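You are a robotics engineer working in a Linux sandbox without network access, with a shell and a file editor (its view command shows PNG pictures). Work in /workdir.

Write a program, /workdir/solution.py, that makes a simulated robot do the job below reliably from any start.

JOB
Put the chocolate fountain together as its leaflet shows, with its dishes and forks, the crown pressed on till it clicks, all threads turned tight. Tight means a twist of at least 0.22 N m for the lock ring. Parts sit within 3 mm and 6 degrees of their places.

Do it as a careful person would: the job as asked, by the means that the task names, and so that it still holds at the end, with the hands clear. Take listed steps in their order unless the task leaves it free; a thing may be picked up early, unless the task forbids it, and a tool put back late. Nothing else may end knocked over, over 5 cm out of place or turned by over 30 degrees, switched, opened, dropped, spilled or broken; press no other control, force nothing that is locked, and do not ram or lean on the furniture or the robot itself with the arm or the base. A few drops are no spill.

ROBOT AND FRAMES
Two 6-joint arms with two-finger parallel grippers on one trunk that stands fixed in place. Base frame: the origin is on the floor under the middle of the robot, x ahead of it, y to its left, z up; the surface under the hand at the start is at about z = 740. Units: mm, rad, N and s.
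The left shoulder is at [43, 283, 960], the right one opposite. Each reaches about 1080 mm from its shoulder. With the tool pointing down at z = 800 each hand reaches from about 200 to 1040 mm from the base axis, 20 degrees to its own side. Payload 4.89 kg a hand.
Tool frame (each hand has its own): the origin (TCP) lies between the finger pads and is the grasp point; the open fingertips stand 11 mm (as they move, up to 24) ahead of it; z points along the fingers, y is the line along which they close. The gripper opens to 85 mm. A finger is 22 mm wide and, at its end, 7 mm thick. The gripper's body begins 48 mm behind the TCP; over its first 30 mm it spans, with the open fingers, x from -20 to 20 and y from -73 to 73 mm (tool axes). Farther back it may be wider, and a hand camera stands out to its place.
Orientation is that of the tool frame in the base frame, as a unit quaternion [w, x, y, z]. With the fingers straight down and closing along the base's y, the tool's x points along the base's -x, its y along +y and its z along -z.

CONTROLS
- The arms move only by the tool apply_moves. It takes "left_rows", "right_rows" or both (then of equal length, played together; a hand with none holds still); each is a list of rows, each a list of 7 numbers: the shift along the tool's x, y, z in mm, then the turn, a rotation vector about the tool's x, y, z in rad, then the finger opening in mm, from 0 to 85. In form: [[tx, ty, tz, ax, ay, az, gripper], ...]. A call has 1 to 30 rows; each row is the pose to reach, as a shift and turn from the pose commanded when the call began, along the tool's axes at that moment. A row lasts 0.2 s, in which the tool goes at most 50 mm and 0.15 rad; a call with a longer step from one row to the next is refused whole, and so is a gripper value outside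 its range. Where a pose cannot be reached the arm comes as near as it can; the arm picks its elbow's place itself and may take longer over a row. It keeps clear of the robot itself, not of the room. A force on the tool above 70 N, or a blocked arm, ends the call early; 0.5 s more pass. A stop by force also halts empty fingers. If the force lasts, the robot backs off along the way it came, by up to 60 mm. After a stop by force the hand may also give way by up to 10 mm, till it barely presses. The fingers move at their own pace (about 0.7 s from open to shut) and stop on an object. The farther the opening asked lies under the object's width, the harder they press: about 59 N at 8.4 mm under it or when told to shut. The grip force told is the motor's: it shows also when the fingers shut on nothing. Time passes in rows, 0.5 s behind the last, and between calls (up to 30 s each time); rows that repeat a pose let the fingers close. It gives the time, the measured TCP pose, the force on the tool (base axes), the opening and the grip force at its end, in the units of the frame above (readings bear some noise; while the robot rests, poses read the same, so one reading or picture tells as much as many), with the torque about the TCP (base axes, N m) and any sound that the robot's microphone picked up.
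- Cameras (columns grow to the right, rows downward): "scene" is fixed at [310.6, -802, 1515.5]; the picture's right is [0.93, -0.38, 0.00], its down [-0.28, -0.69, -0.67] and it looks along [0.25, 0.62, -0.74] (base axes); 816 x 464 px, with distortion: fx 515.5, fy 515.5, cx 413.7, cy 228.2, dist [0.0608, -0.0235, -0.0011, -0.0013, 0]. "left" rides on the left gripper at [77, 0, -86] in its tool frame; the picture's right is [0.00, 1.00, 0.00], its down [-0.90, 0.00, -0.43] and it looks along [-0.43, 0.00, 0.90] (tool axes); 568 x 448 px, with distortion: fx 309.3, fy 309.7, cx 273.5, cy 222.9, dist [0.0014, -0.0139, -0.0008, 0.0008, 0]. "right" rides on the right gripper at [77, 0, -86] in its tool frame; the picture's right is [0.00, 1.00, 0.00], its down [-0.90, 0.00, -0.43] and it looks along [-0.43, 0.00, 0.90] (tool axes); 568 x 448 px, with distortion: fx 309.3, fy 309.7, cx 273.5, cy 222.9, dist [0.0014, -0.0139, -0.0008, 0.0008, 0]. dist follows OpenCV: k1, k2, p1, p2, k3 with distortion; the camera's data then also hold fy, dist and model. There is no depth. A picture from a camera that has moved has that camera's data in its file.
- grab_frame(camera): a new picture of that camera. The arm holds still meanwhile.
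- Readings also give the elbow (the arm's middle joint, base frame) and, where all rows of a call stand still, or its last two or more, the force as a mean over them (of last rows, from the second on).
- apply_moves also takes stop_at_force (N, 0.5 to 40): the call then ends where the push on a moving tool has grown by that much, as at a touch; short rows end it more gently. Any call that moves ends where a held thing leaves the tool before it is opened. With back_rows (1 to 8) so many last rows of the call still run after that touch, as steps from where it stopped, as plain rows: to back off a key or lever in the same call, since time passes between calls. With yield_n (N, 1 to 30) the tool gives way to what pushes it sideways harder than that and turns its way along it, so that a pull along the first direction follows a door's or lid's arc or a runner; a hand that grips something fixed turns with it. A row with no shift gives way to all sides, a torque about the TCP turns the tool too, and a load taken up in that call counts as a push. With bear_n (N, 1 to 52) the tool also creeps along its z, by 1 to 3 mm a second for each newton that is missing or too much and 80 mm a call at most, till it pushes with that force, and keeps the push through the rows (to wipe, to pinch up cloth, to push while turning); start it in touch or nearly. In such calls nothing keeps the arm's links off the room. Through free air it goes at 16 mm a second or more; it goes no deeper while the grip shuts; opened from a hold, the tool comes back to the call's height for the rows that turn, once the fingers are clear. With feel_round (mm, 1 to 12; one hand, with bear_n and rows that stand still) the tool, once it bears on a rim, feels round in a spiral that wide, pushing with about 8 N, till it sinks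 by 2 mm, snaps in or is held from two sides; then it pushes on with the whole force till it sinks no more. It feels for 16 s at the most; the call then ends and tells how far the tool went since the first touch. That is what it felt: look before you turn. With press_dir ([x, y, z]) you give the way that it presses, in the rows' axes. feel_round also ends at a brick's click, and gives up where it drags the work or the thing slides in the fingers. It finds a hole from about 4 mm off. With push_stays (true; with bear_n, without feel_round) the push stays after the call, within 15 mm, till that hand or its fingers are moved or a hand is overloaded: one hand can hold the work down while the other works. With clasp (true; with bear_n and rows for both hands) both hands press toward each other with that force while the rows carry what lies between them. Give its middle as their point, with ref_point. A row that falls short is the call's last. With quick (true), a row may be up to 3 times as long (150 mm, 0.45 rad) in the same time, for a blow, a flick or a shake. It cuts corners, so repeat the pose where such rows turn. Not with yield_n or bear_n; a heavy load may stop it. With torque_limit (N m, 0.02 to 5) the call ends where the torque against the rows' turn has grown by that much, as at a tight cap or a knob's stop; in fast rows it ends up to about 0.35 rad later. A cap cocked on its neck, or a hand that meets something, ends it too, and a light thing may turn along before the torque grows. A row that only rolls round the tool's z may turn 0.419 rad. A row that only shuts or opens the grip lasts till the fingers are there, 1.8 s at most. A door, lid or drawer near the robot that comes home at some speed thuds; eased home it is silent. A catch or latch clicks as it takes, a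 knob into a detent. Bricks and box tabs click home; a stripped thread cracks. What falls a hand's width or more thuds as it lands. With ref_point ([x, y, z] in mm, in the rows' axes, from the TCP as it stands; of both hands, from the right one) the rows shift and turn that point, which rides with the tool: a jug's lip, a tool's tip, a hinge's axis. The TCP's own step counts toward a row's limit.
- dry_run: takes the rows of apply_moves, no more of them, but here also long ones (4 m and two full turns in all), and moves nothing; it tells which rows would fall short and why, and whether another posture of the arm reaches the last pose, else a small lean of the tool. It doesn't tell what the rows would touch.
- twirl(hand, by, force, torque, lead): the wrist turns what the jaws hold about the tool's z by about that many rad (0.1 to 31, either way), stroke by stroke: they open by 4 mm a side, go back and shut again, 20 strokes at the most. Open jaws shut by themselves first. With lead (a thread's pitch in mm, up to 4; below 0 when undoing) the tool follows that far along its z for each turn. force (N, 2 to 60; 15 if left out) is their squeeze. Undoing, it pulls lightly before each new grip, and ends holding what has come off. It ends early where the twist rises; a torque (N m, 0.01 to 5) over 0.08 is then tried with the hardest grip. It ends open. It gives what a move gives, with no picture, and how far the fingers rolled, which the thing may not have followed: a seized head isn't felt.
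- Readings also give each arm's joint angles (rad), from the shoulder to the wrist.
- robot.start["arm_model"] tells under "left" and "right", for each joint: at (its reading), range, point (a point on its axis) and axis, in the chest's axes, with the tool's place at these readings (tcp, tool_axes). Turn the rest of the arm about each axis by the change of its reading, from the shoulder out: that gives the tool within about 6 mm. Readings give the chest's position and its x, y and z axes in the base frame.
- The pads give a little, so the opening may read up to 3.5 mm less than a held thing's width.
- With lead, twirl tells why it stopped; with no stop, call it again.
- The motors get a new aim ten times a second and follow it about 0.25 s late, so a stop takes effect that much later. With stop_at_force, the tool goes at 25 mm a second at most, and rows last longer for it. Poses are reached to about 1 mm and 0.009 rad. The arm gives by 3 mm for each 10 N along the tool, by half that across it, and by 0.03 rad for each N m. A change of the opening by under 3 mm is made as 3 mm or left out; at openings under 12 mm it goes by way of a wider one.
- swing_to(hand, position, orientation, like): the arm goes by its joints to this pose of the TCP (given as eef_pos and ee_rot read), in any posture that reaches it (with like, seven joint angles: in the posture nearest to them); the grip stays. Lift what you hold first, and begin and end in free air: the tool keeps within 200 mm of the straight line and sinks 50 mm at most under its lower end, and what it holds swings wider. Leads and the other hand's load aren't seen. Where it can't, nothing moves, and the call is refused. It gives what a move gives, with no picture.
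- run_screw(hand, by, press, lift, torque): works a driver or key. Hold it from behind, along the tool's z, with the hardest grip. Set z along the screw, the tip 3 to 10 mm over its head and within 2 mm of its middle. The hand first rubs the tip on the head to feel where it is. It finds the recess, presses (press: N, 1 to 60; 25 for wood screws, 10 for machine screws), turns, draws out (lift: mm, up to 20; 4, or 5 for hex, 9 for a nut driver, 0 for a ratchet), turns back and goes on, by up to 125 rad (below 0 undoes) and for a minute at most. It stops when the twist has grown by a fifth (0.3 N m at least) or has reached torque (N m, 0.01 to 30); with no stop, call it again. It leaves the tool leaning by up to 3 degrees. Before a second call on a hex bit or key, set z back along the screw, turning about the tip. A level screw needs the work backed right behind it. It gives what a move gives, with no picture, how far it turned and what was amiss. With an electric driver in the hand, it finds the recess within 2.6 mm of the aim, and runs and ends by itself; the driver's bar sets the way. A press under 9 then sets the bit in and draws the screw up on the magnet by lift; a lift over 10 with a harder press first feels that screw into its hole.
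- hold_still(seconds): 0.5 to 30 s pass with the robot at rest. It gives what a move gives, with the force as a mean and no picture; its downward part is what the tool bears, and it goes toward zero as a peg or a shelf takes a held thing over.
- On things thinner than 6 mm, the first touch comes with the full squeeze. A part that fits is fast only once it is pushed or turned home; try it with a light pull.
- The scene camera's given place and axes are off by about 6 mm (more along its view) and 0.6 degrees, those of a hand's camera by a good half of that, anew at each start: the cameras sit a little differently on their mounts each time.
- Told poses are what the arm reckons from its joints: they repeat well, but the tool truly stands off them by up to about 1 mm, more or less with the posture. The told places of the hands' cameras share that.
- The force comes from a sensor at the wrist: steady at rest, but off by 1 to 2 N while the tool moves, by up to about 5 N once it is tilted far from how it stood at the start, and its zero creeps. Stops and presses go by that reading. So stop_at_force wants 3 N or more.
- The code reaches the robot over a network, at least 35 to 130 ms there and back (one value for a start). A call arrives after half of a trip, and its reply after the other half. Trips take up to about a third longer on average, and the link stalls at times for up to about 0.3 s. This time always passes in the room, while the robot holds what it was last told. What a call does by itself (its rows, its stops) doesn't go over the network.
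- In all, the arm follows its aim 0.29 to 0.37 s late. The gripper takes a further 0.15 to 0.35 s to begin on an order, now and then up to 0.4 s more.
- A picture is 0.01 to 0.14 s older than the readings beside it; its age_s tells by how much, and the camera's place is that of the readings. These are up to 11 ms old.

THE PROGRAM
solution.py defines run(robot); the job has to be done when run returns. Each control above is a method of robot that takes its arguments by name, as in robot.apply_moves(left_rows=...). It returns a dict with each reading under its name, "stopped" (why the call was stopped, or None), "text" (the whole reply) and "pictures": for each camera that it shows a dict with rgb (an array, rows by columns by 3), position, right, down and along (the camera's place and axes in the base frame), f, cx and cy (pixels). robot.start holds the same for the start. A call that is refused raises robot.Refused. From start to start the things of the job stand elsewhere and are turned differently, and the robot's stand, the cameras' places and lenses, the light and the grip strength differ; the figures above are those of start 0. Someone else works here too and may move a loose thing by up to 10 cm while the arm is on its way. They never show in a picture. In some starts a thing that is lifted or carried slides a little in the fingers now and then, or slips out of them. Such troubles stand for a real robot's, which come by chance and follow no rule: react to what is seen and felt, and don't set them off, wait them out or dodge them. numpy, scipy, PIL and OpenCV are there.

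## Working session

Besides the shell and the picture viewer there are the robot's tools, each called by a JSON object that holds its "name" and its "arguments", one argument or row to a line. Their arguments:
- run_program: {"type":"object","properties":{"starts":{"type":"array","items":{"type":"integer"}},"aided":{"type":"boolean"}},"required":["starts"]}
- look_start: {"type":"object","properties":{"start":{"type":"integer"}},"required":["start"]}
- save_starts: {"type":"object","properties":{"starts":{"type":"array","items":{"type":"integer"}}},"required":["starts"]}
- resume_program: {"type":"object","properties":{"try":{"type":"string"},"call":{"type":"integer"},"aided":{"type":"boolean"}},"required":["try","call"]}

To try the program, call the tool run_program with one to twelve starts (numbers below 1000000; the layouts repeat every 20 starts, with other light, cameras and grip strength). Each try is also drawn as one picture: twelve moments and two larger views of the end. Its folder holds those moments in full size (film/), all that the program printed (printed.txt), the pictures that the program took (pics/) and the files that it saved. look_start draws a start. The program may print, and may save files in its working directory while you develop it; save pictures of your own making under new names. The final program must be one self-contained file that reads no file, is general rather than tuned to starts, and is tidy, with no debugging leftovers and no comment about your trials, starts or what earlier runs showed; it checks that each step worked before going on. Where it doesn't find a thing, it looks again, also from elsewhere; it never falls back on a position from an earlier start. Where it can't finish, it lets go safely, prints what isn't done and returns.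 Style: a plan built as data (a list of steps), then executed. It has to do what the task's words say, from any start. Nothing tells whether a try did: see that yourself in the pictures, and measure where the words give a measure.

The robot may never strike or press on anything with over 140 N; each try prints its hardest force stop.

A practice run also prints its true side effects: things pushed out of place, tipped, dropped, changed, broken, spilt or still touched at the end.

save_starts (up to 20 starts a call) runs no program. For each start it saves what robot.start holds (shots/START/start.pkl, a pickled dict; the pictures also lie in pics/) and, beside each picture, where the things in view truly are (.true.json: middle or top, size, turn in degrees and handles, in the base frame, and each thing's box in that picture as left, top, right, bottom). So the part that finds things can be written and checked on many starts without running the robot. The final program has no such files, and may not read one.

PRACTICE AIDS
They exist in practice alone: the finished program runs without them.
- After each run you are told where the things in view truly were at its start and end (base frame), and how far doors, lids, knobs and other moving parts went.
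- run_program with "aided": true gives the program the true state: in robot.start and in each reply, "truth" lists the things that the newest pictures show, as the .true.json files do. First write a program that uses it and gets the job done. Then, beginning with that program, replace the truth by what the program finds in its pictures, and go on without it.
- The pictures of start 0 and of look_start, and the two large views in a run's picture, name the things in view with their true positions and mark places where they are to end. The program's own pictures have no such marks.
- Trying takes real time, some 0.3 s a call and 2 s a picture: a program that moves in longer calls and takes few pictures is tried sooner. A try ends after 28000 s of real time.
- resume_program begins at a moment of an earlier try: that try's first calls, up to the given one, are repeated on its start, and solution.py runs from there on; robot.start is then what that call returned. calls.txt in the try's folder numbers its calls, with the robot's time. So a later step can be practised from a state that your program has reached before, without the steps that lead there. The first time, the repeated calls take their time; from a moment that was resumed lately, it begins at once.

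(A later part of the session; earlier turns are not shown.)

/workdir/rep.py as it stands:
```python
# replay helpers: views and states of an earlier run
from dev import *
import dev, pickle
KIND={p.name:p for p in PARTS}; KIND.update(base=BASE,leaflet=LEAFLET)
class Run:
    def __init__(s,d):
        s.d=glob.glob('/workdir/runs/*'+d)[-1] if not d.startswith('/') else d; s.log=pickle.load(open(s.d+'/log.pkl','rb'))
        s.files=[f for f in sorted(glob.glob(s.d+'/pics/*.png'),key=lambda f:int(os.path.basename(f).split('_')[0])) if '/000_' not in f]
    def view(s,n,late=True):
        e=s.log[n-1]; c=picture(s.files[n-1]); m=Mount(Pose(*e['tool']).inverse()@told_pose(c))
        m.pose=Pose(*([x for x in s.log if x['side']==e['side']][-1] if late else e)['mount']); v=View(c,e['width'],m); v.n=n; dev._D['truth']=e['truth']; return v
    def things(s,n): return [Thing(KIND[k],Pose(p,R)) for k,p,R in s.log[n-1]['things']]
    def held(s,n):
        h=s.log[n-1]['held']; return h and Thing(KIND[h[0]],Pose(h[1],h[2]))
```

```bash
cd /workdir && cat src/d_arm.py; ls runs/039_start384 runs/039_start384/pics | head -30; wc -l runs/039_start384/calls.txt; cat build.py devtail.py
```

```text
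# ---------------------------------------------------------------- the arms

WRIST = np.array([0, 0, -242.0])  # in the tool frame
TRUNK = np.array([160, 200, 800])  # its upper front corner


class Setback(Exception):
    """Something went otherwise than planned; the step has to look anew (round place) and try again."""

    def __init__(self, message, place=None):
        super().__init__(message)
        self.place = place


class Impasse(Exception):
    """The job can't go on."""


def gripper_balls(opening):
    """The hand as balls (x, y, z, radius) in the tool frame, and how many of them are the pads."""
    groups = []
    for box, half in gripper_boxes(opening):
        radius = half.min()
        grid = [np.linspace(radius - h, h - radius, int(np.ceil((h - radius) / radius - 0.2)) + 1) for h in half]
        centres = box.outer(list(itertools.product(*grid)))
        groups.append(np.c_[centres, np.full(len(centres), radius)])
    housing = [(0, 0, z, 42) for z in range(-120, -300, -30)]
    camera = [(82, 0, -97, 26), (50, 0, -105, 22), (-42, 0, -100, 24)]
    return np.vstack(groups + [housing, camera]), sum(map(len, groups[:4]))


def attitude_angles(R):
    """Yaw, pitch and roll of tool axes; the inverse of attitude."""
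    flipped = R @ attitude(0)
    yaw = np.arctan2(flipped[1, 0] - flipped[0, 1], flipped[0, 0] + flipped[1, 1])
    swing = turn_vector(turn(-UP * yaw) @ flipped)
    return np.array([yaw, -swing[1], swing[0]])


def between(start, goal, step, twist=0.14):
    """Poses on the straight way from start (left out) to goal."""
    shift, swing = goal.p - start.p, turn_vector(goal.R @ start.R.T)
    count = max(1, int(np.ceil(max(length(shift) / step, length(swing) / twist))))
    return [Pose(start.p + shift * k / count, turn(swing * k / count) @ start.R) for k in range(1, count + 1)]


class Arm:
    """One arm with its gripper and camera."""

    def __init__(self, robot, side):
        self.robot, self.side, self.sign = robot, side, 1 if side == 'left' else -1
        self.shoulder = np.array(robot.start['chest position']) + [60, 420 * self.sign, 0]
        self.other_shoulder = np.array(robot.start['chest position']) + [140, -310 * self.sign, 0]  # when parked
        self.home = Pose([420, 520 * self.sign, 1100], attitude(0))
        self.opening = 85.0
        self.held = None  # the Thing in the fingers, its pose in the tool frame
        self.clicked = False  # whether a snap was heard since the last grasp
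        self.retreat = None  # the pose to go back to while the hand is among things
        self.missed = []  # where the wrist would have been in poses that it fell short of
        self.read(robot.start)
        self.aim, self.readings = self.tool, 3
        self.mount = Mount(self.tool.inverse() @ told_pose(robot.start['pictures'][side]))

    def read(self, reply):
        w, x, y, z = reply[self.side + '_ee_rot']
        self.tool = Pose(reply[self.side + '_eef_pos'], Rotation.from_quat([x, y, z, w]).as_matrix())
        self.width = reply[self.side + '_width']

    def follow(self, reply, aim):
        """Keeps track of the commanded pose, from which the rows count; aim is None if it is unknown."""
        self.read(reply)
        known = aim is not None and length(self.tool.p - aim.p) < 3
        aim = aim or self.aim
        self.readings = self.readings + 1 if known else 1
        swing = turn_vector(self.tool.R @ aim.R.T)
        share = 1 if length(swing) > 0.02 else min(1 / self.readings, 0.2)
        self.aim = Pose(aim.p + (self.tool.p - aim.p) / self.readings, turn(swing * share) @ aim.R)

    def play(self, poses, **options):
        """Moves through the poses; tells whether the call was stopped by a touch or by a slide."""
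        for first in range(0, len(poses), 30):
            batch = poses[first:first + 30]
            steps = [self.aim.inverse() @ pose for pose in batch]
            rows = np.array([[*step.p, *turn_vector(step.R), self.opening] for step in steps])
            reply = self.robot.apply_moves(**{self.side + '_rows': rows.tolist()}, **options)
            self.follow(reply, None if reply['stopped'] or 'bear_n' in options else batch[-1])
            self.clicked |= 'snap' in reply['text']
            said(self, reply, options)  #dev
            if self.lost_load():
                source = self.held.source.middle
                raise Setback(f'the {self.held.shape.name} slipped out of the fingers', (source + 2 * self.tool.p) / 3)
            if reply['stopped']:
                if not options and 'left the tool' not in reply['stopped']:
                    raise Setback(f'a move was stopped: {reply["stopped"]}', self.tool.p)
                return True
            if 'out of reach' in reply['text'] and length(self.tool.outer(WRIST) - poses[-1].outer(WRIST)) > 4:
                self.missed.append(poses[-1].outer(WRIST))
                break
        return False

    def lost_load(self):
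        return self.held and self.width < self.opening + (5 if self.opening else 1.6)

    def glide(self, goal, step=20):
        if all(self.play(between(self.aim, goal, step)) for _ in range(4)):
            raise Setback('the arm keeps being stopped')

    def back_out(self, goal):
        """Leaves a narrow place for the open."""
        self.retreat = goal
        self.glide(goal, step=12)
        self.retreat = None

    def creep(self, goal, force=8):
        """Goes slowly toward goal, till it gets there or touches something."""
        return self.play(between(self.aim, goal, 4, 0.02), stop_at_force=force)

    def bear_down(self, force, **options):
        self.play([self.aim] * 3, bear_n=force, press_dir=(-UP @ self.aim.R).tolist(), **options)

    def spread(self):
        """Has the fingers open wide during the next move, unless they hold something."""
        self.opening = self.opening if self.held else 85.0

    def set_fingers(self, opening):
        self.opening = float(np.clip(opening, 0, 85))
        self.play([self.aim] * 2)

    def look(self):
        reply = self.robot.grab_frame(camera=self.side)
        view = View(reply['pictures'][self.side], self.width, self.mount)
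        note('TOOLDIFF', view.tool.p - self.tool.p) if length(view.tool.p - self.tool.p) > 1.2 else None  #dev
        self.tool = view.tool
        shot(self, view, reply)  #dev
        return view

    def misgiving(self, poses):
        """A cost for each tool pose that needs the wrist near to where it has failed to get."""
        wrists = np.array([pose.outer(WRIST) for pose in poses])
        return sum(3 * np.exp(-(length(wrists - place) / 40) ** 2) for place in self.missed)

    def posture(self, places, axes):
        """For tool poses: the arm's spare reach, its last joint's angle, and balls round its links."""
        along = axes[:, :, 2]
        wrist = places + axes @ WRIST
        out = wrist - self.shoulder
        heading = np.arctan2(out[:, 1], out[:, 0]) + self.sign * np.arcsin(134 / np.maximum(length(out[:, :2]), 135))
        side = np.c_[-np.sin(heading), np.cos(heading), 0 * heading]
        ahead = unit(np.cross(along, side))
        bend = wrist - 100 * ahead
        forearm_end = bend + 134 * self.sign * side
        span = forearm_end - self.shoulder
        stretch = np.clip(length(span), 100, 816)[:, None]
        part = (stretch ** 2 + 425 ** 2 - 392 ** 2) / (2 * stretch)
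        elbow = self.shoulder + unit(span) * part + np.cross(unit(span), side) * np.sqrt(425 ** 2 - part ** 2)
        spare = np.min([812 - length(span), length(span) - 170, length(out[:, :2]) - 260,
                        np.minimum(bend, wrist)[:, 0] - 90, length(np.maximum(np.abs(bend) - TRUNK, 0)) - 60,
                        length(wrist - self.other_shoulder) - 170, length(bend - self.other_shoulder) - 170,
                        (0.92 - np.abs((along * side).sum(1))) * 400], 0)
        roll = np.arctan2((ahead * axes[:, :, 1]).sum(1), -(ahead * axes[:, :, 0]).sum(1))
        links = [(bend - 25 * ahead, wrist, 4), (forearm_end + 25 * self.sign * side, bend, 5),
                 (elbow, forearm_end, 10)]
        return spare, roll, np.concatenate([np.linspace(a, b, n, axis=1) for a, b, n in links], 1)

    def balls(self, poses, opening, load=None):
        """For tool poses: centres and radii of balls round hand, load and arm, pads first; and posture."""
        hand, pads = gripper_balls(opening)
        if load:
            hull = load.pose.outer(load.shape.hull[::max(1, len(load.shape.hull) // 150)])
            hand = np.vstack([hand, np.c_[hull, np.zeros(len(hull))]])
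        places, axes = np.array([pose.p for pose in poses]), np.array([pose.R for pose in poses])
        spare, roll, links = self.posture(places, axes)
        centres = np.concatenate([places[:, None] + hand[:, :3] @ axes.transpose(0, 2, 1), links], 1)
        return centres, np.r_[hand[:, 3], np.full(links.shape[1], 47.0)], pads, spare, roll


# ---------------------------------------------------------------- choosing poses and ways

ROLL_LIMIT = 2.9
AMPLE = FAR - 12


class Plane:
    """Everything beyond a plane, as an obstacle: the table top or the wall."""

    def __init__(self, normal, offset):
        self.normal, self.offset = np.array(normal, float), offset

    def distance(self, points):
        return points @ self.normal - self.offset


def gaps(obstacle, centres, radii):
    """The free room between each ball and an obstacle, up to AMPLE. Large balls are probed near their skin."""
    distance, large = obstacle.distance(centres), radii > 12
    probes = np.vstack([np.eye(3), -np.eye(3)]) * (radii[large] - 12)[:, None, None]
    room = np.where(distance < FAR - 1, distance - radii, AMPLE)
    skin = obstacle.distance(centres[..., large, None, :] + probes).min(-1) - 12
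    room[..., large] = np.minimum(room[..., large], skin)
    return np.minimum(room, AMPLE)


def crowding(room, scale):
    """A cost that is 1 in touch and nil with ample room."""
    return np.exp(-room / scale) - np.exp(-AMPLE / scale)


def strain(arm, poses, rise, opening, obstacles, target=None, load=None):
    """How ill each pose, and the way straight down to it from rise above, suits the arm.

    Under 1 is easy; inf is out of reach or in collision. The pads may come close to the target.
    """
    cost = np.array([0.0 if pose.axis[2] < -0.38 else np.inf for pose in poses])
    for lift in sorted({rise, min(rise, 15), *np.arange(0, rise, 30)}, reverse=True):
        live = np.flatnonzero(np.isfinite(cost))
        if not len(live):
            break
        raised = [poses[i] + UP * lift for i in live]
        centres, radii, pads, spare, roll = arm.balls(raised, opening, load)
        here = np.where((spare > 0) & (np.abs(roll) < ROLL_LIMIT), 2 * np.exp(-np.abs(spare) / 25)
                        + np.exp((np.abs(roll) - ROLL_LIMIT) * 4) + 0.03 * np.abs(roll), np.inf)
        able = np.isfinite(here)
        for obstacle in obstacles:
            room = gaps(obstacle, centres[able], radii)
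            tips, rest = room[:, :pads].min(1), room[:, pads:].min(1)
            if obstacle is target:
                here[able] += 10 * crowding(rest, 2.5) + 10 * crowding(tips, 1)
            elif isinstance(obstacle, Cloud):
                here[able] += 10 * crowding(np.minimum(tips, rest), 8)
            else:
                here[able] += np.where(rest > 1, 10 * crowding(rest, 7), np.inf)
                if not isinstance(obstacle, Plane):
                    here[able] += np.where(tips > 0, 5 * crowding(tips, 2.5), np.inf)
        cost[live] = np.maximum(cost[live], here + arm.misgiving(raised))
    return cost


def route(start, goal, stops, swing):
    """Poses from start by way of the stops to goal; the tool turns between the first and last stop."""
    places = np.array([start.p, *stops, goal.p])
    legs = length(np.diff(places[1:-1], axis=0)) + 1
    shares = np.r_[0, 0, np.cumsum(legs) / legs.sum(), 1]
    angles, poses = attitude_angles(start.R), []
    for a, b, low, high in zip(places, places[1:], shares, shares[1:]):
        count = int(np.ceil(max(length(b - a) / 35, np.abs(swing).sum() * (high - low) / 0.14)))
        poses += [Pose(a + (b - a) * k, attitude(*(angles + swing * (low + (high - low) * k))))
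                  for k in np.arange(1, count + 1) / max(count, 1)]
    return poses or [goal]


def find_way(arm, goal, obstacles, margin=22):
    """The shortest of some simple ways to goal that keeps the margin, else the one with most room."""
    def room(poses):
        centres, radii, _, spare, roll = arm.balls(poses, arm.width, arm.held)
        if spare.min() < least_spare or np.abs(np.diff(roll)).max(initial=0) > 1:
            return np.full(len(obstacles), -np.inf)
        return np.array([gaps(obstacle, centres, radii).min() for obstacle in obstacles])

    start = arm.aim
    least_spare = min(0, arm.balls([start, goal], arm.width)[3].min() - 1)
    wanted = np.minimum(margin, np.minimum(room([start]), room([goal])) - 1.5)
    short = attitude_angles(goal.R) - attitude_angles(start.R)
    short[0] = wrap(short[0])
    swings = [short, short - [np.copysign(2 * np.pi, short[0]), 0, 0]]
    ways = []
    for top in max(start.p[2], goal.p[2]) + np.array([0, 40, 80, 130, 190, 260]):
        for z0, z1 in itertools.product({start.p[2], top}, {goal.p[2], top}):
            first, last = np.r_[start.p[:2], z0], np.r_[goal.p[:2], z1]
            ways.append([first, last])
            ways += [[first, np.r_[(first + last)[:2] / 2 + 130 * np.array([np.cos(a), np.sin(a)]), top], last]
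                     for a in circle(6)]
    ways.sort(key=lambda stops: length(np.diff([start.p, *stops, goal.p], axis=0)).sum() + 60 * len(stops))
    best = (-np.inf, None)
    for stops, swing in itertools.product(ways, swings):
        poses = route(start, goal, stops, swing)
        free = room([start] + poses)
        best = max(best, (free[free < wanted].min(initial=margin), poses), key=lambda entry: entry[0])
        if best[0] >= margin:
            break
    note('way', round(best[0], 1), len(best[1] or [])) if best[0] < 20 else None  #dev
    if best[0] < 4:
        raise Setback('there is no free way for the arm')
    return best[1]


def steer(arm, goal, obstacles):
    """Moves the arm by a free way to goal."""
    for _ in range(3):
        arm.play(find_way(arm, goal, obstacles))
        if length(arm.tool.p - goal.p) < 3:
            return
    raise Setback('the arm fell short of its goal')


def pinch(point, yaw, pitch, depth, width):
    """The tool pose whose pads, shut to width, lie round a point and reach depth below it."""
    slope, side = np.tan(abs(pitch)) + 1e-6, 1 if pitch >= 0 else -1
    behind = depth * slope
    ahead = min(depth / slope, 22 / np.cos(pitch) - behind)
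    corner = point - UP * depth - side * (ahead - behind) / 2 * np.array([np.cos(yaw), np.sin(yaw), 0])
    R = attitude(yaw, pitch)
    return Pose(corner - R @ [11 * side, 0, fingertip(width)], R)


def grips(thing):
    """Ways to take a part, as (cost, tool poses); the poses of a way differ by a turn about its axis.

    A part that lies is best taken with the hand leant halfway toward its top, the camera uppermost.
    """
    part, pose = thing.shape, thing.pose
    low, high = part.band
    if pose.lean > 0.6 and part is not BASIN:
        holds, yaws = [(0, (low + high) / 2), (2, part.height / 2)], [pose.heading]
        if pose.lean > 2.7:
            holds, yaws = [(0, part.height / 3)], pose.heading + circle(24)
        elif part in (AUGER, TOWER):
            holds.append((2.5, 18))
        for (cost, height), flip, back in itertools.product(holds, (0, 1), (0.785, 0.6, 0.95, 0.3, 1.15, 0, -0.4)):
            point = pose.outer(UP * height)
            depth = min(point[2] - TABLE - 1.2, 9)
            yield cost + 2 * abs(back - 0.785) + 2 * flip, [
                pinch(point, yaw + flip * np.pi, back if flip else -back, depth, part.width) for yaw in yaws]
        return
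    if part is BASIN:
        tools = []
        for side in (-1, 1):
            R = attitude(0, 0, -0.4 * side)
            tools.append((0, Pose(np.array([0, 66 * side, low]) - R[:, 2] * fingertip(part.width), R)))
    else:
        point, depth = UP * (low + high) / 2, (high - low) / 2
        tools = [(1.5 * abs(pitch) + 0.3 * (pitch < 0), pinch(point, 0, pitch, depth, part.width))
                 for pitch in (0, 0.25, 0.45, 0.6, 0.75, 0.9, 1.05, -0.3, -0.55, -0.75, -0.95)]
    upright = Pose(pose.p, righting(pose.axis).T)
    for cost, tool in tools:
        yield cost, [upright @ Pose(R=turn(UP * yaw)) @ tool for yaw in circle(24)]


def righting(axis):
    """The least turn that sets an axis upright."""
    return turn(unit(np.cross(axis + [1e-6, 0, 0], UP)) * np.arccos(np.clip(axis[2], -1, 1)))


def clamped(thing, tool):
    """The thing as a load in the tool frame, where the pads push it as they shut on it."""
    pose = tool.inverse() @ thing.pose
    if thing.shape is not BASIN:
        spot = UP * pose.inner([0, 0, 12])[2]
        R = turn(np.cross(pose.axis, unit(pose.axis * [1, 0, 1]))) @ pose.R
        pose = Pose(pose.outer(spot) * [1, 0, 1] - R @ spot, R)
    return Thing(thing.shape, pose, thing)


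def span(load):
    """How wide a load is between the pads."""
    part = load.shape
    x, y, z = load.pose.outer(part.hull).T
    covered = (np.abs(x) < 11) & (np.abs(z - fingertip(part.width) + 19) < 19)
    return 2 * np.abs(y[covered]).max() if part is not BASIN and covered.any() else part.width


def carrying(tool, load, place, spin=0.0, tilt=0.0):
    """The pose, turned by spin from the nearest to tool, that holds the load upright with its foot at place.

    With tilt, the load leans by that much, to the side that brings the fingers down.
    """
    R = turn(UP * spin) @ righting(tool.R @ load.pose.axis) @ tool.R
    R = turn(unit(np.cross(UP, R[:, 2])) * tilt) @ R
    return Pose(place - R @ load.pose.p, R)


runs/039_start384:
calls.txt
film
film.png
pics
printed.txt
solution.py

runs/039_start384/pics:
000_left.json
000_left.png
000_right.json
000_right.png
000_scene.json
000_scene.png
004_left.json
004_left.png
006_left.json
006_left.png
009_left.json
009_left.png
011_left.json
011_left.png
014_left.json
014_left.png
016_left.json
016_left.png
019_left.json
019_left.png
022_left.json
521 runs/039_start384/calls.txt
import glob,sys
s=''.join(open(f).read() for f in sorted(glob.glob('/workdir/src/*.py')))
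if 'final' in sys.argv: s=''.join(l for l in s.splitlines(True) if not l.rstrip().endswith('#dev'))
else: s+=open('/workdir/devtail.py').read()
if 'drop' in sys.argv: s+=open('/workdir/droptail.py').read()
open('/workdir/solution.py','w').write(s); compile(s,'solution.py','exec'); print(len(s.splitlines()),'lines')


# ======== development aids
import pickle, time as _time
np.set_printoptions(precision=1, suppress=True, linewidth=220, legacy='1.25')
_D = {'truth': None, 'n': 0, 'job': None, 'last': {}, 'clock': 0, 'log': [], 'save': True, 'keep': False}
_NAMES = {'dish': 'dip dish', 'basin': 'steel basin', 'auger': 'plastic auger', 'tower': 'steel tower', 'crown': 'fountain crown', 'fork': 'dipping fork'}
_print = print
def print(*a, **k):
    if _D['save']:
        with open('notes.txt', 'a') as f: _print(*a, file=f)
    if not _D['save'] or not str(a[0]).startswith(('   ', 'done')): _print(*a, **k)
def watch(job): _D['job'] = job
def said(arm, reply, options):
    _D['clock'] = reply['clock']
    extra = [l[:260] for l in reply['text'].split('\n') if l and not l.startswith(('left', 'right', 'chest', 'clock'))]
    extra = [e.replace("the commanded pose now lies on the row's line, as far along as the tool got", '') for e in extra]
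    if extra: print('    said t=%.0f' % reply['clock'], arm.tool.p, 'w', arm.width, 'F', reply[arm.side + '_force'], extra)
def shot(arm, view, reply):
    _D['truth'] = reply.get('truth'); _D['n'] += 1; view.n = _D['n']
    job = _D['job']
    _D['log'].append(dict(n=view.n, side=arm.side, tool=(arm.tool.p, arm.tool.R), width=arm.width, mount=(arm.mount.pose.p, arm.mount.pose.R), truth=_D['truth'],
        held=arm.held and (arm.held.shape.name, arm.held.pose.p, arm.held.pose.R), things=[(getattr(t.shape, 'name', 'base' if t.shape is BASE else 'leaflet'), t.pose.p, t.pose.R) for t in job.things]))
    pickle.dump(_D['log'], open('log.pkl', 'wb'))
    for thing in job.loose:
        t = _true(thing)
        if t and len([u for u in _D['truth'] if u['name'] == t['name']]) == thing.shape.count and length(thing.middle - t['centre']) > 6 and not getattr(thing, 'told', 0):
            thing.told = 1; print('    TRUTH elsewhere', t['name'], t['centre'], t['tilt'], 'believed', thing.middle, 'pic', view.n, 'tool', arm.tool.p)
def _true(thing):
    name = getattr(thing.shape, 'name', 'fountain base'); name = _NAMES.get(name, name)
    L = [t for t in _D['truth'] or [] if t['name'] == name]
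    return min(L, key=lambda t: length(thing.middle - t['centre'])) if L else None
def note(*a, show=None, check=None):
    if check is not None and _true(check):
        t = _true(check); a += ('| err', check.middle - t['centre'], 'tilt', t['tilt'], round(np.degrees(check.pose.lean), 1))
    if show and _D['save']:
        v, things = show; sc = 1.0; im = v.rgb.astype(np.uint8).copy()
        for k, t in enumerate(things):
            for p in v.project(v.edges_of(t, things)[0])[::3]: cv2.circle(im, tuple(np.round(p * 4).astype(int)), 2, (0, 255, 0) if k == 0 else (0, 160, 255), -1, cv2.LINE_AA, 2)
        cv2.imwrite('ov%03d_%s.jpg' % (v.n, a[0]), im[::-1, ::-1, ::-1]); a += ('#%d' % v.n,)
    print('   ', *a, flush=True)
```

```bash
cd /workdir && sed -n 225,300p runs/039_start384/calls.txt | cut -c1-220; ls runs/039_start384/pics | grep png | tr '\n' ' '
```

```text
225 661.9 s apply_moves
226 662.0 s grab_frame
227 663.6 s apply_moves
228 666.0 s apply_moves
229 666.0 s grab_frame
230 668.4 s apply_moves
231 670.0 s apply_moves
232 676.0 s apply_moves
233 676.1 s grab_frame
234 679.2 s apply_moves
235 679.3 s grab_frame
236 682.8 s apply_moves
237 684.4 s apply_moves
238 686.0 s apply_moves
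239 686.0 s grab_frame
240 689.8 s apply_moves
241 691.4 s apply_moves
242 693.0 s apply_moves
243 693.9 s apply_moves
244 701.1 s apply_moves
245 703.9 s apply_moves
246 707.8 s apply_moves
247 709.8 s apply_moves
248 711.5 s apply_moves
249 715.9 s apply_moves
250 716.0 s grab_frame
251 720.7 s apply_moves
252 720.7 s grab_frame
253 726.5 s apply_moves
254 726.5 s grab_frame
255 728.1 s apply_moves
256 730.5 s apply_moves
257 730.5 s grab_frame
258 732.9 s apply_moves
259 734.4 s apply_moves
260 741.6 s apply_moves
261 744.8 s apply_moves
262 744.8 s grab_frame
263 748.2 s apply_moves
264 749.9 s apply_moves
265 751.5 s apply_moves
266 751.6 s grab_frame
267 755.1 s apply_moves
268 756.9 s apply_moves
269 758.4 s apply_moves
270 759.4 s apply_moves
271 766.5 s apply_moves
272 768.5 s apply_moves
273 772.5 s apply_moves
274 774.0 s apply_moves
275 775.8 s apply_moves
276 779.2 s apply_moves
277 779.3 s grab_frame
278 784.1 s apply_moves
279 784.1 s grab_frame
280 790.1 s apply_moves
281 790.1 s grab_frame
282 795.0 s apply_moves
283 795.1 s grab_frame
284 802.5 s apply_moves
285 802.6 s grab_frame
286 811.3 s apply_moves
287 811.4 s grab_frame
288 812.9 s apply_moves
289 815.3 s apply_moves
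290 815.4 s grab_frame
291 817.7 s apply_moves
292 819.3 s apply_moves
293 826.5 s apply_moves
294 828.0 s apply_moves
295 828.1 s grab_frame
296 831.5 s apply_moves
297 831.5 s grab_frame
298 834.8 s apply_moves
299 836.5 s apply_moves
300 838.1 s apply_moves
000_left.png 000_right.png 000_scene.png 004_left.png 006_left.png 009_left.png 011_left.png 014_left.png 016_left.png 019_left.png 022_left.png 026_right.png 028_right.png 031_right.png 033_right.png 036_right.png 038_right.png 041_right.png 044_right.png 047_right.png 050_right.png 055_right.png 064_right.png 067_right.png 069_right.png 072_right.png 075_right.png 078_right.png 083_right.png 089_right.png 092_left.png 096_left.png 100_left.png 102_left.png 108_left.png 112_right.png 115_right.png 120_right.png 125_right.png 127_right.png 136_right.png 139_left.png 142_left.png 147_left.png 152_left.png 154_left.png 158_left.png 162_left.png 169_left.png 171_left.png 174_left.png 178_left.png 180_left.png 187_left.png 190_right.png 193_right.png 198_right.png 203_right.png 205_right.png 208_right.png 213_right.png 218_right.png 220_right.png 223_right.png 228_right.png 233_right.png 235_right.png 244_right.png 247_right.png 252_right.png 258_right.png 261_left.png 264_left.png 268_left.png 270_left.png 275_left.png 286_left.png 289_left.png 291_left.png 294_left.png 299_left.png 303_left.png 315_left.png 317_left.png 319_left.png 321_left.png 324_left.png 326_left.png 329_left.png 334_left.png 336_left.png 340_left.png 352_left.png 354_left.png 356_left.png 359_left.png 365_left.png 369_left.png 380_left.png 382_left.png 385_left.png 387_left.png 389_left.png 391_left.png 394_left.png 399_left.png 403_left.png 415_left.png 417_left.png 419_left.png 422_left.png 428_left.png 430_left.png 434_left.png 445_left.png 447_left.png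 450_left.png 453_left.png 458_left.png 462_left.png 473_left.png 476_left.png 478_left.png 481_left.png 486_left.png 490_left.png 502_left.png 504_left.png 506_left.png 508_left.png 510_left.png 512_left.png 515_left.png 520_left.png 524_left.png 536_left.png 538_left.png 540_left.png 542_left.png 544_left.png 546_left.png 549_left.png 555_left.png 559_left.png 
```

```bash
cd /workdir && cat mont.py; cat forktail.py; cat tmp/holes.py; cat ed.py
```

```text
import sys
from PIL import Image, ImageDraw
def mont(files,out,cols=3,scale=1.0,rot=False,crop=None):
    ims=[Image.open(f).convert('RGB') for f in files]
    if crop: ims=[i.crop(crop) for i in ims]
    if rot: ims=[i.rotate(180) for i in ims]
    ims=[i.resize((int(i.width*scale),int(i.height*scale)),Image.LANCZOS) for i in ims]
    w=max(i.width for i in ims);h=max(i.height for i in ims)
    W=Image.new('RGB',(w*cols,h*((len(ims)+cols-1)//cols)))
    for k,i in enumerate(ims):
        ImageDraw.Draw(i).text((3,3),files[k].split('/')[-1],fill=(255,255,0))
        W.paste(i,((k%cols)*w,(k//cols)*h))
    W.save(out)
if __name__=='__main__':
    mont(sys.argv[5:],sys.argv[1],int(sys.argv[2]),float(sys.argv[3]),sys.argv[4]=='r')

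# test harness: mis-aims forks
_sight_load = Job.sight_load
def _biased(self, arm, view):
    load = arm.held
    if load.shape is FORK and hasattr(load, 'bias'): load.pose = load.pose - load.bias
    thing = _sight_load(self, arm, view)
    if load.shape is FORK:
        k = (4, -4, 5.5, -3)[sum(t.shape is FORK for t in self.fitted.values())]
        load.bias = view.tool.R.T @ np.cross(view.tool.R[:, 1], UP) * k
        load.pose = load.pose + load.bias
        note('BIAS', k)
    return thing
Job.sight_load = _biased
from rep import *
import sys
from multiprocessing import Pool
def ortho(p): 
    u,_,vt=np.linalg.svd(p.R); return Pose(p.p,u@vt)
def one(d):
    try: r=Run(d)
    except Exception as e: return []
    if not r.log[-1]['truth']: return []
    out=[]
    ends=[t['centre'] for e in r.log[-12:] for t in e['truth'] or [] if t['name']=='dipping fork' and t['centre'][2]==834 and t['tilt']<2]
    if not ends: return []
    ends=np.array(ends)
    first=None
    for e in r.log:
        if not(e['held'] and e['held'][0]=='fork'): continue
        n=e['n']; v=r.view(n)
        T=r.things(n); k=[t.shape for t in T].index(LEAFLET); F=T[:k]
        for t in F: t.pose=ortho(t.pose)
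        if first is None: first=F[0].pose
        held=r.held(n); fork=Thing(FORK,v.tool@held.pose)
        holes=F[0].pose.outer([(*h,83) for h in HOLES]); i=length(holes-fork.pose.p).argmin()
        if length(holes[i]-fork.pose.p)>40: continue
        j=length(ends[:,:2]-holes[i,:2]).argmin(); true=ends[j,:2]
        if length(true-holes[i,:2])>8: continue
        tf=[t for t in e['truth'] if t['name']=='dipping fork' and length(t['centre']-fork.middle)<10]
        head=unit(v.tool.axis[:2]); ax=np.array([head,[-head[1],head[0]]])
        row={}
        spot=np.array([*HOLES[i],83.])
        row['first']=first.outer(spot)[:2]-true
        for name,spread,only in (('A',[2,2,0,0,0,.015],0),('Abase',[2,2,0,0,0,.015],1),('Z',[2,2,2,0,0,.015],0),('Zbase',[2,2,2,0,0,.015],1),('6',[2,2,2,.006,.006,.015],0),('6base',[2,2,2,.006,.006,.015],1)):
            G=[Thing(t.shape,t.pose) for t in F]
            fit(G[:1] if only else G,[v],spread,covers=[fork,*G])
            row[name]=G[0].pose.outer(spot)[:2]-true
        fe=(fork.middle-tf[0]['centre'])[:2] if tf and tf[0]['tilt']<2 else np.full(2,np.nan)
        row['forkraw']=fe
        if n<len(r.log) and r.log[n]['held']: 
            f2=Thing(FORK,v.tool@r.held(n+1).pose)
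        class A: pass
        a=A(); a.held=held; a.fountain=F
        import builtins,io,contextlib
        with contextlib.redirect_stdout(io.StringIO()):
            try: f2=Job.sight_load(a,a,v); row['forkfit']=(f2.middle-tf[0]['centre'])[:2] if tf and tf[0]['tilt']<2 else np.full(2,np.nan); row['tipmove']=(f2.pose.p-fork.pose.p)[:2]
            except Setback: row['forkfit']=row['tipmove']=np.full(2,np.nan)
        out.append((d[-12:],n,{k:ax@x for k,x in row.items()}))
    return out
if __name__=='__main__':
    ds=sorted(glob.glob('/workdir/runs/02[0-358]_*'))
    with Pool(os.cpu_count()) as p: R=sum(p.map(one,ds),[])
    pickle.dump(R,open('holes.pkl','wb')); print(len(R))
    for k in R[0][2]:
        a=np.array([r[2][k] for r in R]); print(k,'mean',np.nanmean(a,0),'std',np.nanstd(a,0),'max',np.nanmax(abs(a),0))
def sub(f,a,b):
    f='/workdir/src/'+f; s=open(f).read(); assert s.count(a)==1,(f,s.count(a),a); open(f,'w').write(s.replace(a,b))
def between(f,a,z,b):
    "replace from a up to (not including) z"
    f='/workdir/src/'+f; s=open(f).read(); assert s.count(a)==1,(f,s.count(a),a); i=s.index(a); j=s.index(z,i+1) if z else len(s); open(f,'w').write(s[:i]+b+s[j:])
```

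```bash
cd /workdir && P=runs/039_start384/pics && python3 mont.py tmp/m384.png 3 1.0 r $P/270_left.png $P/275_left.png $P/286_left.png $P/299_left.png $P/303_left.png $P/340_left.png && ls -d runs/*384* ; cat rep.py
```

```text
runs/039_start384
# replay helpers: views and states of an earlier run
from dev import *
import dev, pickle
KIND={p.name:p for p in PARTS}; KIND.update(base=BASE,leaflet=LEAFLET)
class Run:
    def __init__(s,d):
        s.d=glob.glob('/workdir/runs/*'+d)[-1] if not d.startswith('/') else d; s.log=pickle.load(open(s.d+'/log.pkl','rb'))
        s.files=[f for f in sorted(glob.glob(s.d+'/pics/*.png'),key=lambda f:int(os.path.basename(f).split('_')[0])) if '/000_' not in f]
    def view(s,n,late=True):
        e=s.log[n-1]; c=picture(s.files[n-1]); m=Mount(Pose(*e['tool']).inverse()@told_pose(c))
        m.pose=Pose(*([x for x in s.log if x['side']==e['side']][-1] if late else e)['mount']); v=View(c,e['width'],m); v.n=n; dev._D['truth']=e['truth']; return v
    def things(s,n): return [Thing(KIND[k],Pose(p,R)) for k,p,R in s.log[n-1]['things']]
    def held(s,n):
        h=s.log[n-1]['held']; return h and Thing(KIND[h[0]],Pose(h[1],h[2]))
```

View /workdir/tmp/m384.png

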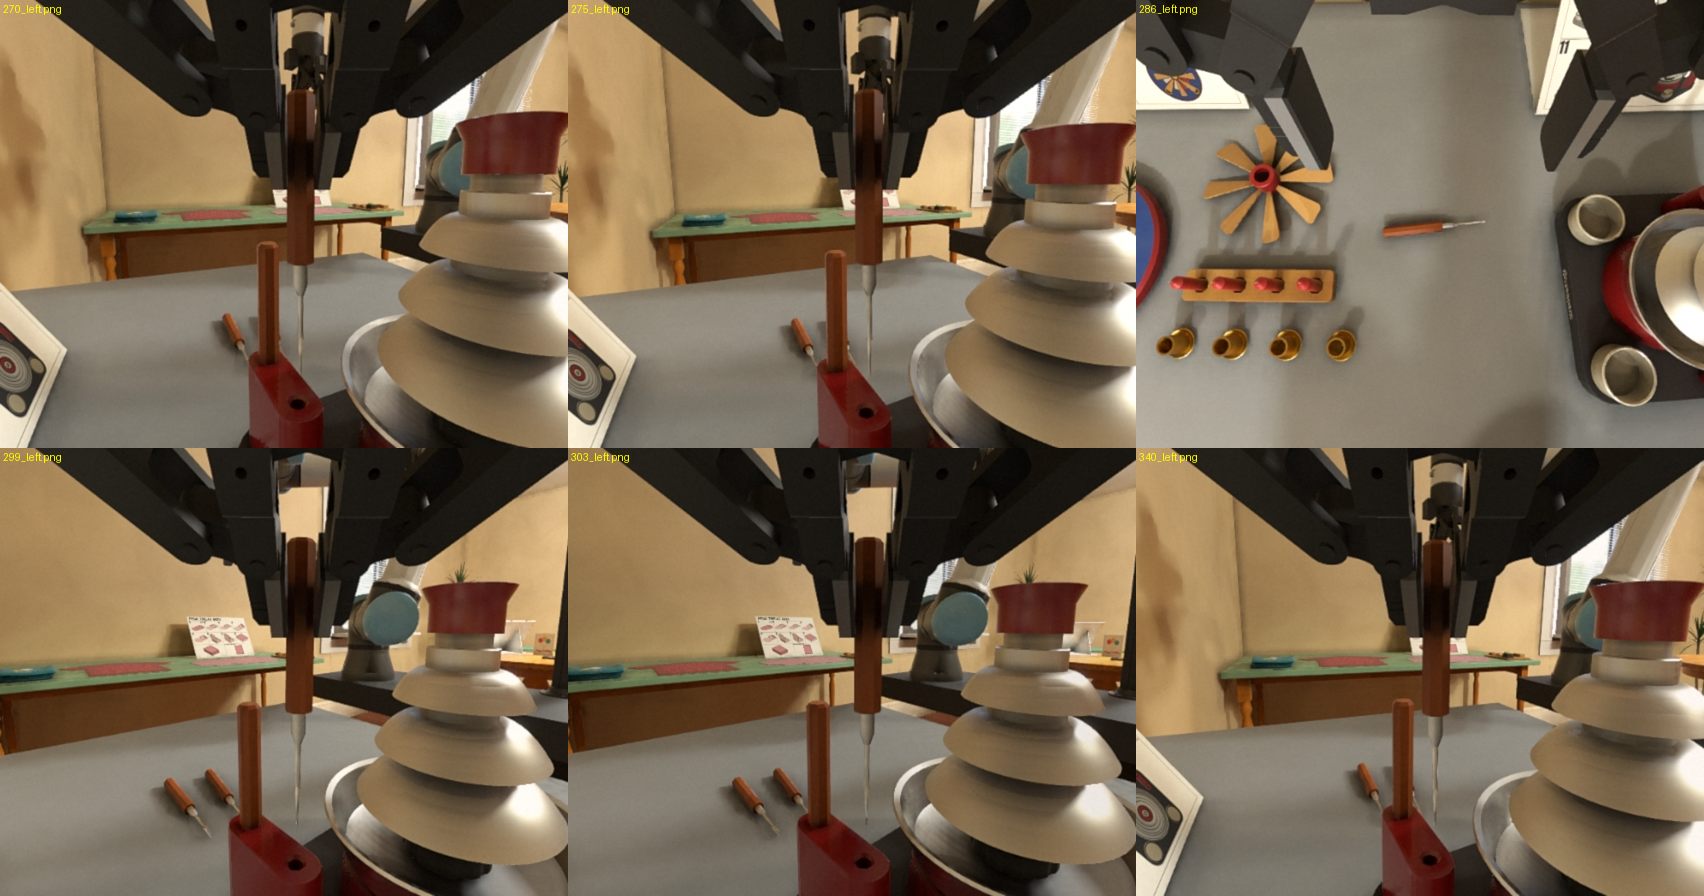

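```bash
cd /workdir && python3 build.py
```

```text
1901 lines
```

{"name": "run_program", "arguments": {
  "starts": [384,387,388],
  "aided": true
}}

```text
start 384: the program ran to its end; ended at 1345 s after 499 calls; force stops 0; side effects: none; picture: runs/040_start384/film.png
truly, at the start (base frame, mm): fountain base middle [594.0, 63.0, 794.0], turned -177.0 degrees; dip dish middle [473.0, -414.0, 757.0], turned 176.0 degrees; dip dish middle [759.0, -300.0, 757.0], turned -96.0 degrees; steel basin middle [534.0, 308.0, 756.0], turned -5.0 degrees; plastic auger middle [802.0, 170.0, 797.0], turned -85.0 degrees; steel tower middle [880.0, 262.0, 806.0], turned -176.0 degrees; large tier middle [767.0, 319.0, 757.0], turned -107.0 degrees; medium tier middle [759.0, -188.0, 756.0], turned -76.0 degrees; small tier middle [608.0, -320.0, 755.0], turned -165.0 degrees; dipping fork middle [523.0, -127.0, 746.0], turned 173.0 degrees; dipping fork middle [574.0, -177.0, 746.0], turned 172.0 degrees; dipping fork middle [629.0, -177.0, 746.0], turned 175.0 degrees; dipping fork middle [673.0, -184.0, 746.0], turned -178.0 degrees; lock ring middle [805.0, -376.0, 747.0], turned -1.0 degrees; fountain crown middle [951.0, -291.0, 752.0], turned -168.0 degrees; short red candle middle [596.0, 466.0, 771.0], turned -90.0 degrees
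truly, at the end (base frame, mm): fountain base middle [594.0, 63.0, 794.0], turned -177.0 degrees; dip dish middle [507.0, 127.0, 773.0], turned 161.0 degrees; dip dish middle [673.0, 136.0, 773.0], turned -66.0 degrees; steel basin middle [594.0, 63.0, 818.0], turned 5.0 degrees; plastic auger middle [594.0, 63.0, 891.0], turned -85.0 degrees; steel tower middle [593.0, 63.0, 885.0], turned -175.0 degrees; large tier middle [593.0, 63.0, 858.0], turned -106.0 degrees; medium tier middle [593.0, 63.0, 889.0], turned -76.0 degrees; small tier middle [594.0, 63.0, 918.0], turned -165.0 degrees; dipping fork middle [696.0, 324.0, 746.0], turned -51.0 degrees; dipping fork middle [691.0, -12.0, 834.0], turned 36.0 degrees; dipping fork middle [629.0, -177.0, 746.0], turned 175.0 degrees; dipping fork middle [673.0, -184.0, 746.0], turned -178.0 degrees; lock ring middle [594.0, 63.0, 812.0], turned 7.0 degrees; fountain crown middle [593.0, 63.0, 953.0], turned -168.0 degrees
  the fork does not go onto its seat
  the fork does not go onto its seat
  the fork does not go onto its seat
  the fork does not go onto its seat
  the fork does not go onto its seat
  the fork does not go onto its seat
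  the fork does not go onto its seat
  the fork does not go onto its seat
  the fork does not go onto its seat
  the fork does not go onto its seat
Stopped: the fork does not go onto its seat. Not done: fork 2 into its holder; fork 3 into its holder; fork 4 into its holder; all looked over

start 387: the program ran to its end; ended at 734 s after 261 calls; force stops 0; side effects: none; picture: runs/040_start387/film.png
truly, at the start (base frame, mm): fountain base middle [723.0, -35.0, 794.0], turned -93.0 degrees; dip dish middle [692.0, -452.0, 757.0], turned -11.0 degrees; dip dish middle [543.0, -184.0, 757.0], turned 56.0 degrees; steel basin middle [638.0, 198.0, 756.0], turned 14.0 degrees; plastic auger middle [897.0, 105.0, 797.0], turned -64.0 degrees; steel tower middle [1078.0, 97.0, 806.0], turned -23.0 degrees; large tier middle [841.0, 217.0, 757.0], turned -71.0 degrees; medium tier middle [910.0, -456.0, 756.0], turned -69.0 degrees; small tier middle [874.0, -327.0, 755.0], turned -166.0 degrees; dipping fork middle [628.0, -255.0, 746.0], turned 180.0 degrees; dipping fork middle [673.0, -292.0, 746.0], turned -173.0 degrees; dipping fork middle [735.0, -281.0, 746.0], turned -176.0 degrees; dipping fork middle [791.0, -249.0, 746.0], turned 179.0 degrees; lock ring middle [795.0, -515.0, 747.0], turned 103.0 degrees; fountain crown middle [565.0, -439.0, 752.0], turned -58.0 degrees; candle cup middle [628.0, 333.0, 753.0], turned 0.0 degrees
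truly, at the end (base frame, mm): fountain base middle [723.0, -35.0, 794.0], turned -93.0 degrees; dip dish middle [660.0, 51.0, 773.0], turned -36.0 degrees; dip dish middle [652.0, -115.0, 773.0], turned 71.0 degrees; steel basin middle [723.0, -35.0, 818.0], turned 0.0 degrees; plastic auger middle [724.0, -35.0, 891.0], turned -63.0 degrees; steel tower middle [724.0, -35.0, 885.0], turned -23.0 degrees; large tier middle [723.0, -35.0, 858.0], turned -72.0 degrees; medium tier middle [723.0, -36.0, 889.0], turned -23.0 degrees; small tier middle [724.0, -35.0, 918.0], turned -166.0 degrees; dipping fork middle [799.0, -133.0, 834.0], turned 29.0 degrees; dipping fork middle [807.0, 55.0, 834.0], turned -25.0 degrees; dipping fork middle [766.0, 58.0, 834.0], turned -28.0 degrees; dipping fork middle [756.0, -131.0, 834.0], turned 28.0 degrees; lock ring middle [723.0, -35.0, 812.0], turned 105.0 degrees; fountain crown middle [724.0, -35.0, 953.0], turned -59.0 degrees

start 388: the program ran to its end; ended at 762 s after 280 calls; force stops 0; side effects: none; picture: runs/040_start388/film.png
truly, at the start (base frame, mm): fountain base middle [733.0, -80.0, 794.0], turned -90.0 degrees; dip dish middle [686.0, -442.0, 757.0], turned 59.0 degrees; dip dish middle [630.0, -564.0, 757.0], turned -98.0 degrees; steel basin middle [661.0, 156.0, 756.0], turned -73.0 degrees; plastic auger middle [823.0, 75.0, 797.0], turned -54.0 degrees; steel tower middle [890.0, -72.0, 806.0], turned 176.0 degrees; large tier middle [957.0, 169.0, 757.0], turned 10.0 degrees; medium tier middle [874.0, -279.0, 756.0], turned -86.0 degrees; small tier middle [807.0, -438.0, 755.0], turned -99.0 degrees; dipping fork middle [595.0, -309.0, 746.0], turned -172.0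 degrees; dipping fork middle [650.0, -286.0, 746.0], turned -178.0 degrees; dipping fork middle [697.0, -282.0, 746.0], turned -170.0 degrees; dipping fork middle [765.0, -298.0, 746.0], turned 156.0 degrees; lock ring middle [527.0, -285.0, 747.0], turned -9.0 degrees; fountain crown middle [903.0, -539.0, 752.0], turned 157.0 degrees; candle cup middle [628.0, 283.0, 753.0], turned 0.0 degrees
truly, at the end (base frame, mm): fountain base middle [733.0, -80.0, 794.0], turned -90.0 degrees; dip dish middle [664.0, -163.0, 773.0], turned 105.0 degrees; dip dish middle [666.0, 3.0, 773.0], turned -118.0 degrees; steel basin middle [732.0, -80.0, 818.0], turned -105.0 degrees; plastic auger middle [733.0, -80.0, 891.0], turned -54.0 degrees; steel tower middle [733.0, -80.0, 885.0], turned 176.0 degrees; large tier middle [733.0, -80.0, 858.0], turned -24.0 degrees; medium tier middle [732.0, -80.0, 889.0], turned -86.0 degrees; small tier middle [733.0, -80.0, 918.0], turned -86.0 degrees; dipping fork middle [813.0, 14.0, 834.0], turned -24.0 degrees; dipping fork middle [771.0, 14.0, 834.0], turned -29.0 degrees; dipping fork middle [813.0, -174.0, 834.0], turned 24.0 degrees; dipping fork middle [771.0, -174.0, 834.0], turned 34.0 degrees; lock ring middle [733.0, -80.0, 812.0], turned -22.0 degrees; fountain crown middle [733.0, -80.0, 953.0], turned 157.0 degrees
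  the small tier slipped out of the fingers
```

```bash
cd /workdir && grep -n "done: crown pressed" runs/040_start384/notes.txt && awk '/done: crown pressed/{f=1} f' runs/040_start384/notes.txt | cut -c1-260 | head -110
```

```text
166:done: crown pressed till it clicks
done: crown pressed till it clicks
    choice 0.46 right [ 574.  -176.1  746.3] [-1.7 -0.8 -0. ]
    sight fork 0.4 [ 0.7 -1.1 -0. ] [(0.29, array([ 1.9, -1.3,  0. ]))] | err [ 0.7 -0.3  0.3] tilt 90 90.0 #62
    sight fork 0.41 [-0.1 -0.  -0. ] [(0.41, array([-0.1,  0. ,  0. ]))] | err [ 0.6 -0.3  0.3] tilt 90 90.0 #63
    grip 12.3 12.6 [ 0.1 -0.1 -0.2]
    load [0.57, 0.55, 0.56, 0.48, 0.53] moved [ 0.2 -0.2  0.8] [ 0.2  0.  -0.2] | err [-0.8  1.2  0.1] tilt 0 0.3 #64
    fountain 0.58 0.18 [0.2 0.5 0. ] -0.2
    said t=608 [675.4 -23.2 882.1] w 12.3 F [2.2, -1.4, 0.6] ['stopped in row 18 (right hand): the force on the tool changed by as much as was asked; ']
    down [ 0.5  0.2 -0. ]
    down [ 0.5  0.2 -0. ]
    down [ 0.5  0.2 -0. ]
    down [ 0.5  0.2 -0. ]
    down [ 0.5  0.2 -0. ]
    down [ 0.5  0.2 -0. ]
    check fork [0.52, 0.53] [ 0.3  0.3 -0.3] 0.5 | err [ 0.   1.2 -0.3] tilt 0 0.5 #65
done: fork 1 into its holder
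    choice 1.72 left [ 523.3 -126.3  746.3] [-1.7 -0.6  0. ]
    sight fork 0.39 [ 0.4 -1.  -0. ] [(0.38, array([ 0.4, -1. ,  0. ]))] | err [ 0.7 -0.3  0.3] tilt 90 90.0 #66
    sight fork 0.33 [-0.1 -0.1 -0. ] [(0.33, array([-0.1, -0.1,  0. ]))] | err [ 0.7 -0.4  0.3] tilt 90 90.0 #67
    grip 12.3 12.6 [-0.6  0.2  0.3]
    TOOLDIFF [ 0.8  1.8 -1.5]
    load [0.46, 0.39, 0.43, 0.33, 0.28] moved [-1.5  0.8  0.4] [-0.1 -0.   0.2] | err [ 0.6  1.8 -1.5] tilt 0 0.1 #68
    fountain 0.59 0.13 [ 2.   1.7 -0. ] -0.1
    TOOLDIFF [ 0.8  1.6 -1.5]
    load [0.45, 0.43, 0.44, 0.43, 0.35] moved [-0.1 -0.   0.3] [ 0.  -0.  -0.1] | err [ 0.7  0.9 -0.6] tilt 0 0.1 #69
    fountain 0.57 0.15 [ 0.1  0.  -0. ] -0.1
    said t=648 [699.8  54.  933.8] w 12.3 F [3.0, -1.5, -0.1] ['stopped in row 5 (left hand): the force on the tool changed by as much as was asked; ']
    down [ 0.1  0.1 56.3]
    down [ 0.1  0.1 56.3]
    down [ 0.1  0.1 56.3]
    down [ 0.1  0.1 56.3]
    down [ 0.1  0.1 56.3]
    down [ 0.1  0.1 56.3]
    TOOLDIFF [ 1.   1.9 -1.3]
    load [0.48, 0.46, 0.44, 0.45, 0.44] moved [-0.  -0.5 -0.3] [ 0.1 -0.  -0.1] | err [ 1.2  1.2 -1.2] tilt 0 0.2 #70
    fountain 0.6 0.14 [-0.3 -0.4 -0. ] 0.1
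    said t=655 [700.4  52.9 933.5] w 12.3 F [3.0, -1.2, -0.2] ['stopped in row 5 (left hand): the force on the tool changed by as much as was asked; ']
    down [ 0.7 -0.3 56.2]
    down [ 0.7 -0.3 56.2]
    down [ 0.7 -0.3 56.2]
    down [ 0.7 -0.3 56.2]
    down [ 0.7 -0.3 56.2]
    down [ 0.7 -0.3 56.2]
  the fork does not go onto its seat
    put down 0.23 [730.1 350.4 769. ] [ 0.6 -0.6  0. ] 1.57
    said t=670 [731.  350.2 767.9] w 12.3 F [1.2, -1.4, -1.3] ['stopped in row 16 (left hand): the force on the tool changed by as much as was asked; ']
    TOOLDIFF [ 1.1 -1.  -0.8]
    found fork 0.28 [696.2 323.5 746.3] 1.57 | err [ 0.2 -0.5  0.3] tilt 90 90.0
    choice 0.52 left [696.2 323.5 746.3] [ 0.6 -0.8  0. ]
    TOOLDIFF [1.3 0.1 0.1]
    sight fork 0.37 [ 1.4  1.5 -0. ] [(0.33, array([3. , 2.7, 0. ]))] | err [1.5 0.9 0.3] tilt 90 90.0 #73
    TOOLDIFF [ 1.2 -0.4  0.3]
    sight fork 0.33 [-0.3 -0.4 -0. ] [(0.34, array([-0.3, -0.4,  0. ]))] | err [1.2 0.5 0.3] tilt 90 90.0 #74
    grip 12.3 12.6 [0.1 0.7 0.4]
    TOOLDIFF [ 0.9  2.  -1.1]
    load [0.59, 0.58, 0.58, 0.57, 0.49] moved [-0.5 -0.1  1.8] [ 0.1 -0.  -0.1] | err [ 0.7  0.8 -1. ] tilt 0 0.2 #75
    fountain 0.6 0.21 [ 0.   0.1 -0. ] -0.1
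    said t=711 [699.4  52.2 939.2] w 12.3 F [2.2, -1.2, -0.2] ['stopped in row 6 (left hand): the force on the tool changed by as much as was asked; ']
    down [ 0.6 -0.6 56.4]
    down [ 0.6 -0.6 56.4]
    down [ 0.6 -0.6 56.4]
    down [ 0.6 -0.6 56.4]
    down [ 0.6 -0.6 56.4]
    down [ 0.6 -0.6 56.4]
    TOOLDIFF [ 1.   2.1 -1.1]
    load [0.6, 0.58, 0.58, 0.48, 0.57] moved [-0.1 -0.6  0. ] [ 0.2 -0.  -0.2] | err [ 0.3  0.8 -1.4] tilt 1 0.2 #76
    fountain 0.59 0.21 [-0.2 -0.2  0. ] -0.0
    said t=718 [699.3  52.5 938.9] w 12.3 F [1.9, -1.5, 0.4] ['stopped in row 6 (left hand): the force on the tool changed by as much as was asked; ']
    down [ 0.1  0.1 56.1]
    down [ 0.1  0.1 56.1]
    down [ 0.1  0.1 56.1]
    down [ 0.1  0.1 56.1]
    down [ 0.1  0.1 56.1]
    down [ 0.1  0.1 56.1]
  the fork does not go onto its seat
    put down 0.36 [734.  354.3 768.3] [ 0.6 -0.8 -0. ] 1.57
    said t=733 [733.5 354.1 766.6] w 12.3 F [2.2, -1.7, -1.5] ['stopped in row 16 (left hand): the force on the tool changed by as much as was asked; ']
    TOOLDIFF [ 1.8 -0.8 -0.6]
    inspect fork [695.3 324.1 746.3] 1.57
    TOOLDIFF [ 2.1 -0.2 -0.3]
    TOOLDIFF [ 0.6  1.6 -0.4]
    found fork 0.38 [695.  324.6 746.3] 1.57 | err [-0.   0.6  0.3] tilt 90 90.0
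    choice 0.51 left [695.  324.6 746.3] [ 0.6 -0.8 -0. ]
    TOOLDIFF [ 1.3 -0.1  0.4]
    sight fork 0.36 [ 1.3  0.7 -0. ] [(0.36, array([1.3, 0.7, 0. ]))] | err [1.3 1.2 0.3] tilt 90 90.0 #82
    TOOLDIFF [ 1.5 -0.   0.4]
    sight fork 0.34 [ 0.2 -0.2 -0. ] [(0.34, array([1. , 0.3, 0. ]))] | err [1.5 1.  0.3] tilt 90 90.0 #83
    grip 12.3 12.6 [-0.5  0.1 -0.1]
    TOOLDIFF [ 0.6  1.8 -1.3]
    load [0.54, 0.55, 0.57, 0.47, 0.41] moved [-0.3  1.2  2.7] [-0.2  0.   0.2] | err [-0.2 -0.  -1.1] tilt 1 0.6 #84
    fountain 0.57 0.21 [-0.1  0.1 -0. ] -0.0
    said t=794 [698.7  52.3 938.7] w 12.3 F [2.8, -1.6, -0.9] ['stopped in row 6 (left hand): the force on the tool changed by as much as was asked; ']
    down [ 0.8 -0.3 55.9]
    down [ 0.8 -0.3 55.9]
    down [ 0.8 -0.3 55.9]
    down [ 0.8 -0.3 55.9]
    down [ 0.8 -0.3 55.9]
    down [ 0.8 -0.3 55.9]
    TOOLDIFF [ 1.1  1.7 -1. ]
    load [0.58, 0.56, 0.56, 0.48, 0.47] moved [ 0.2 -0.5 -0.4] [ 0. -0. -0.] | err [ 1.2  0.2 -1.3] tilt 1 0.3 #85
    fountain 0.58 0.22 [ 0.3 -0.3 -0. ] 0.0
    said t=801 [699.   52.3 938.7] w 12.3 F [2.6, -1.2, 0.0] ['stopped in row 6 (left hand): the force on the tool changed by as much as was asked; ']
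    down [ 0.5  0.5 56. ]
    down [ 0.5  0.5 56. ]
    down [ 0.5  0.5 56. ]
    down [ 0.5  0.5 56. ]
    down [ 0.5  0.5 56. ]
    down [ 0.5  0.5 56. ]
  the fork does not go onto its seat
    put down 0.16 [614.4 344.6 767.8] [ 1.2 -0.8  0. ] 1.57
```

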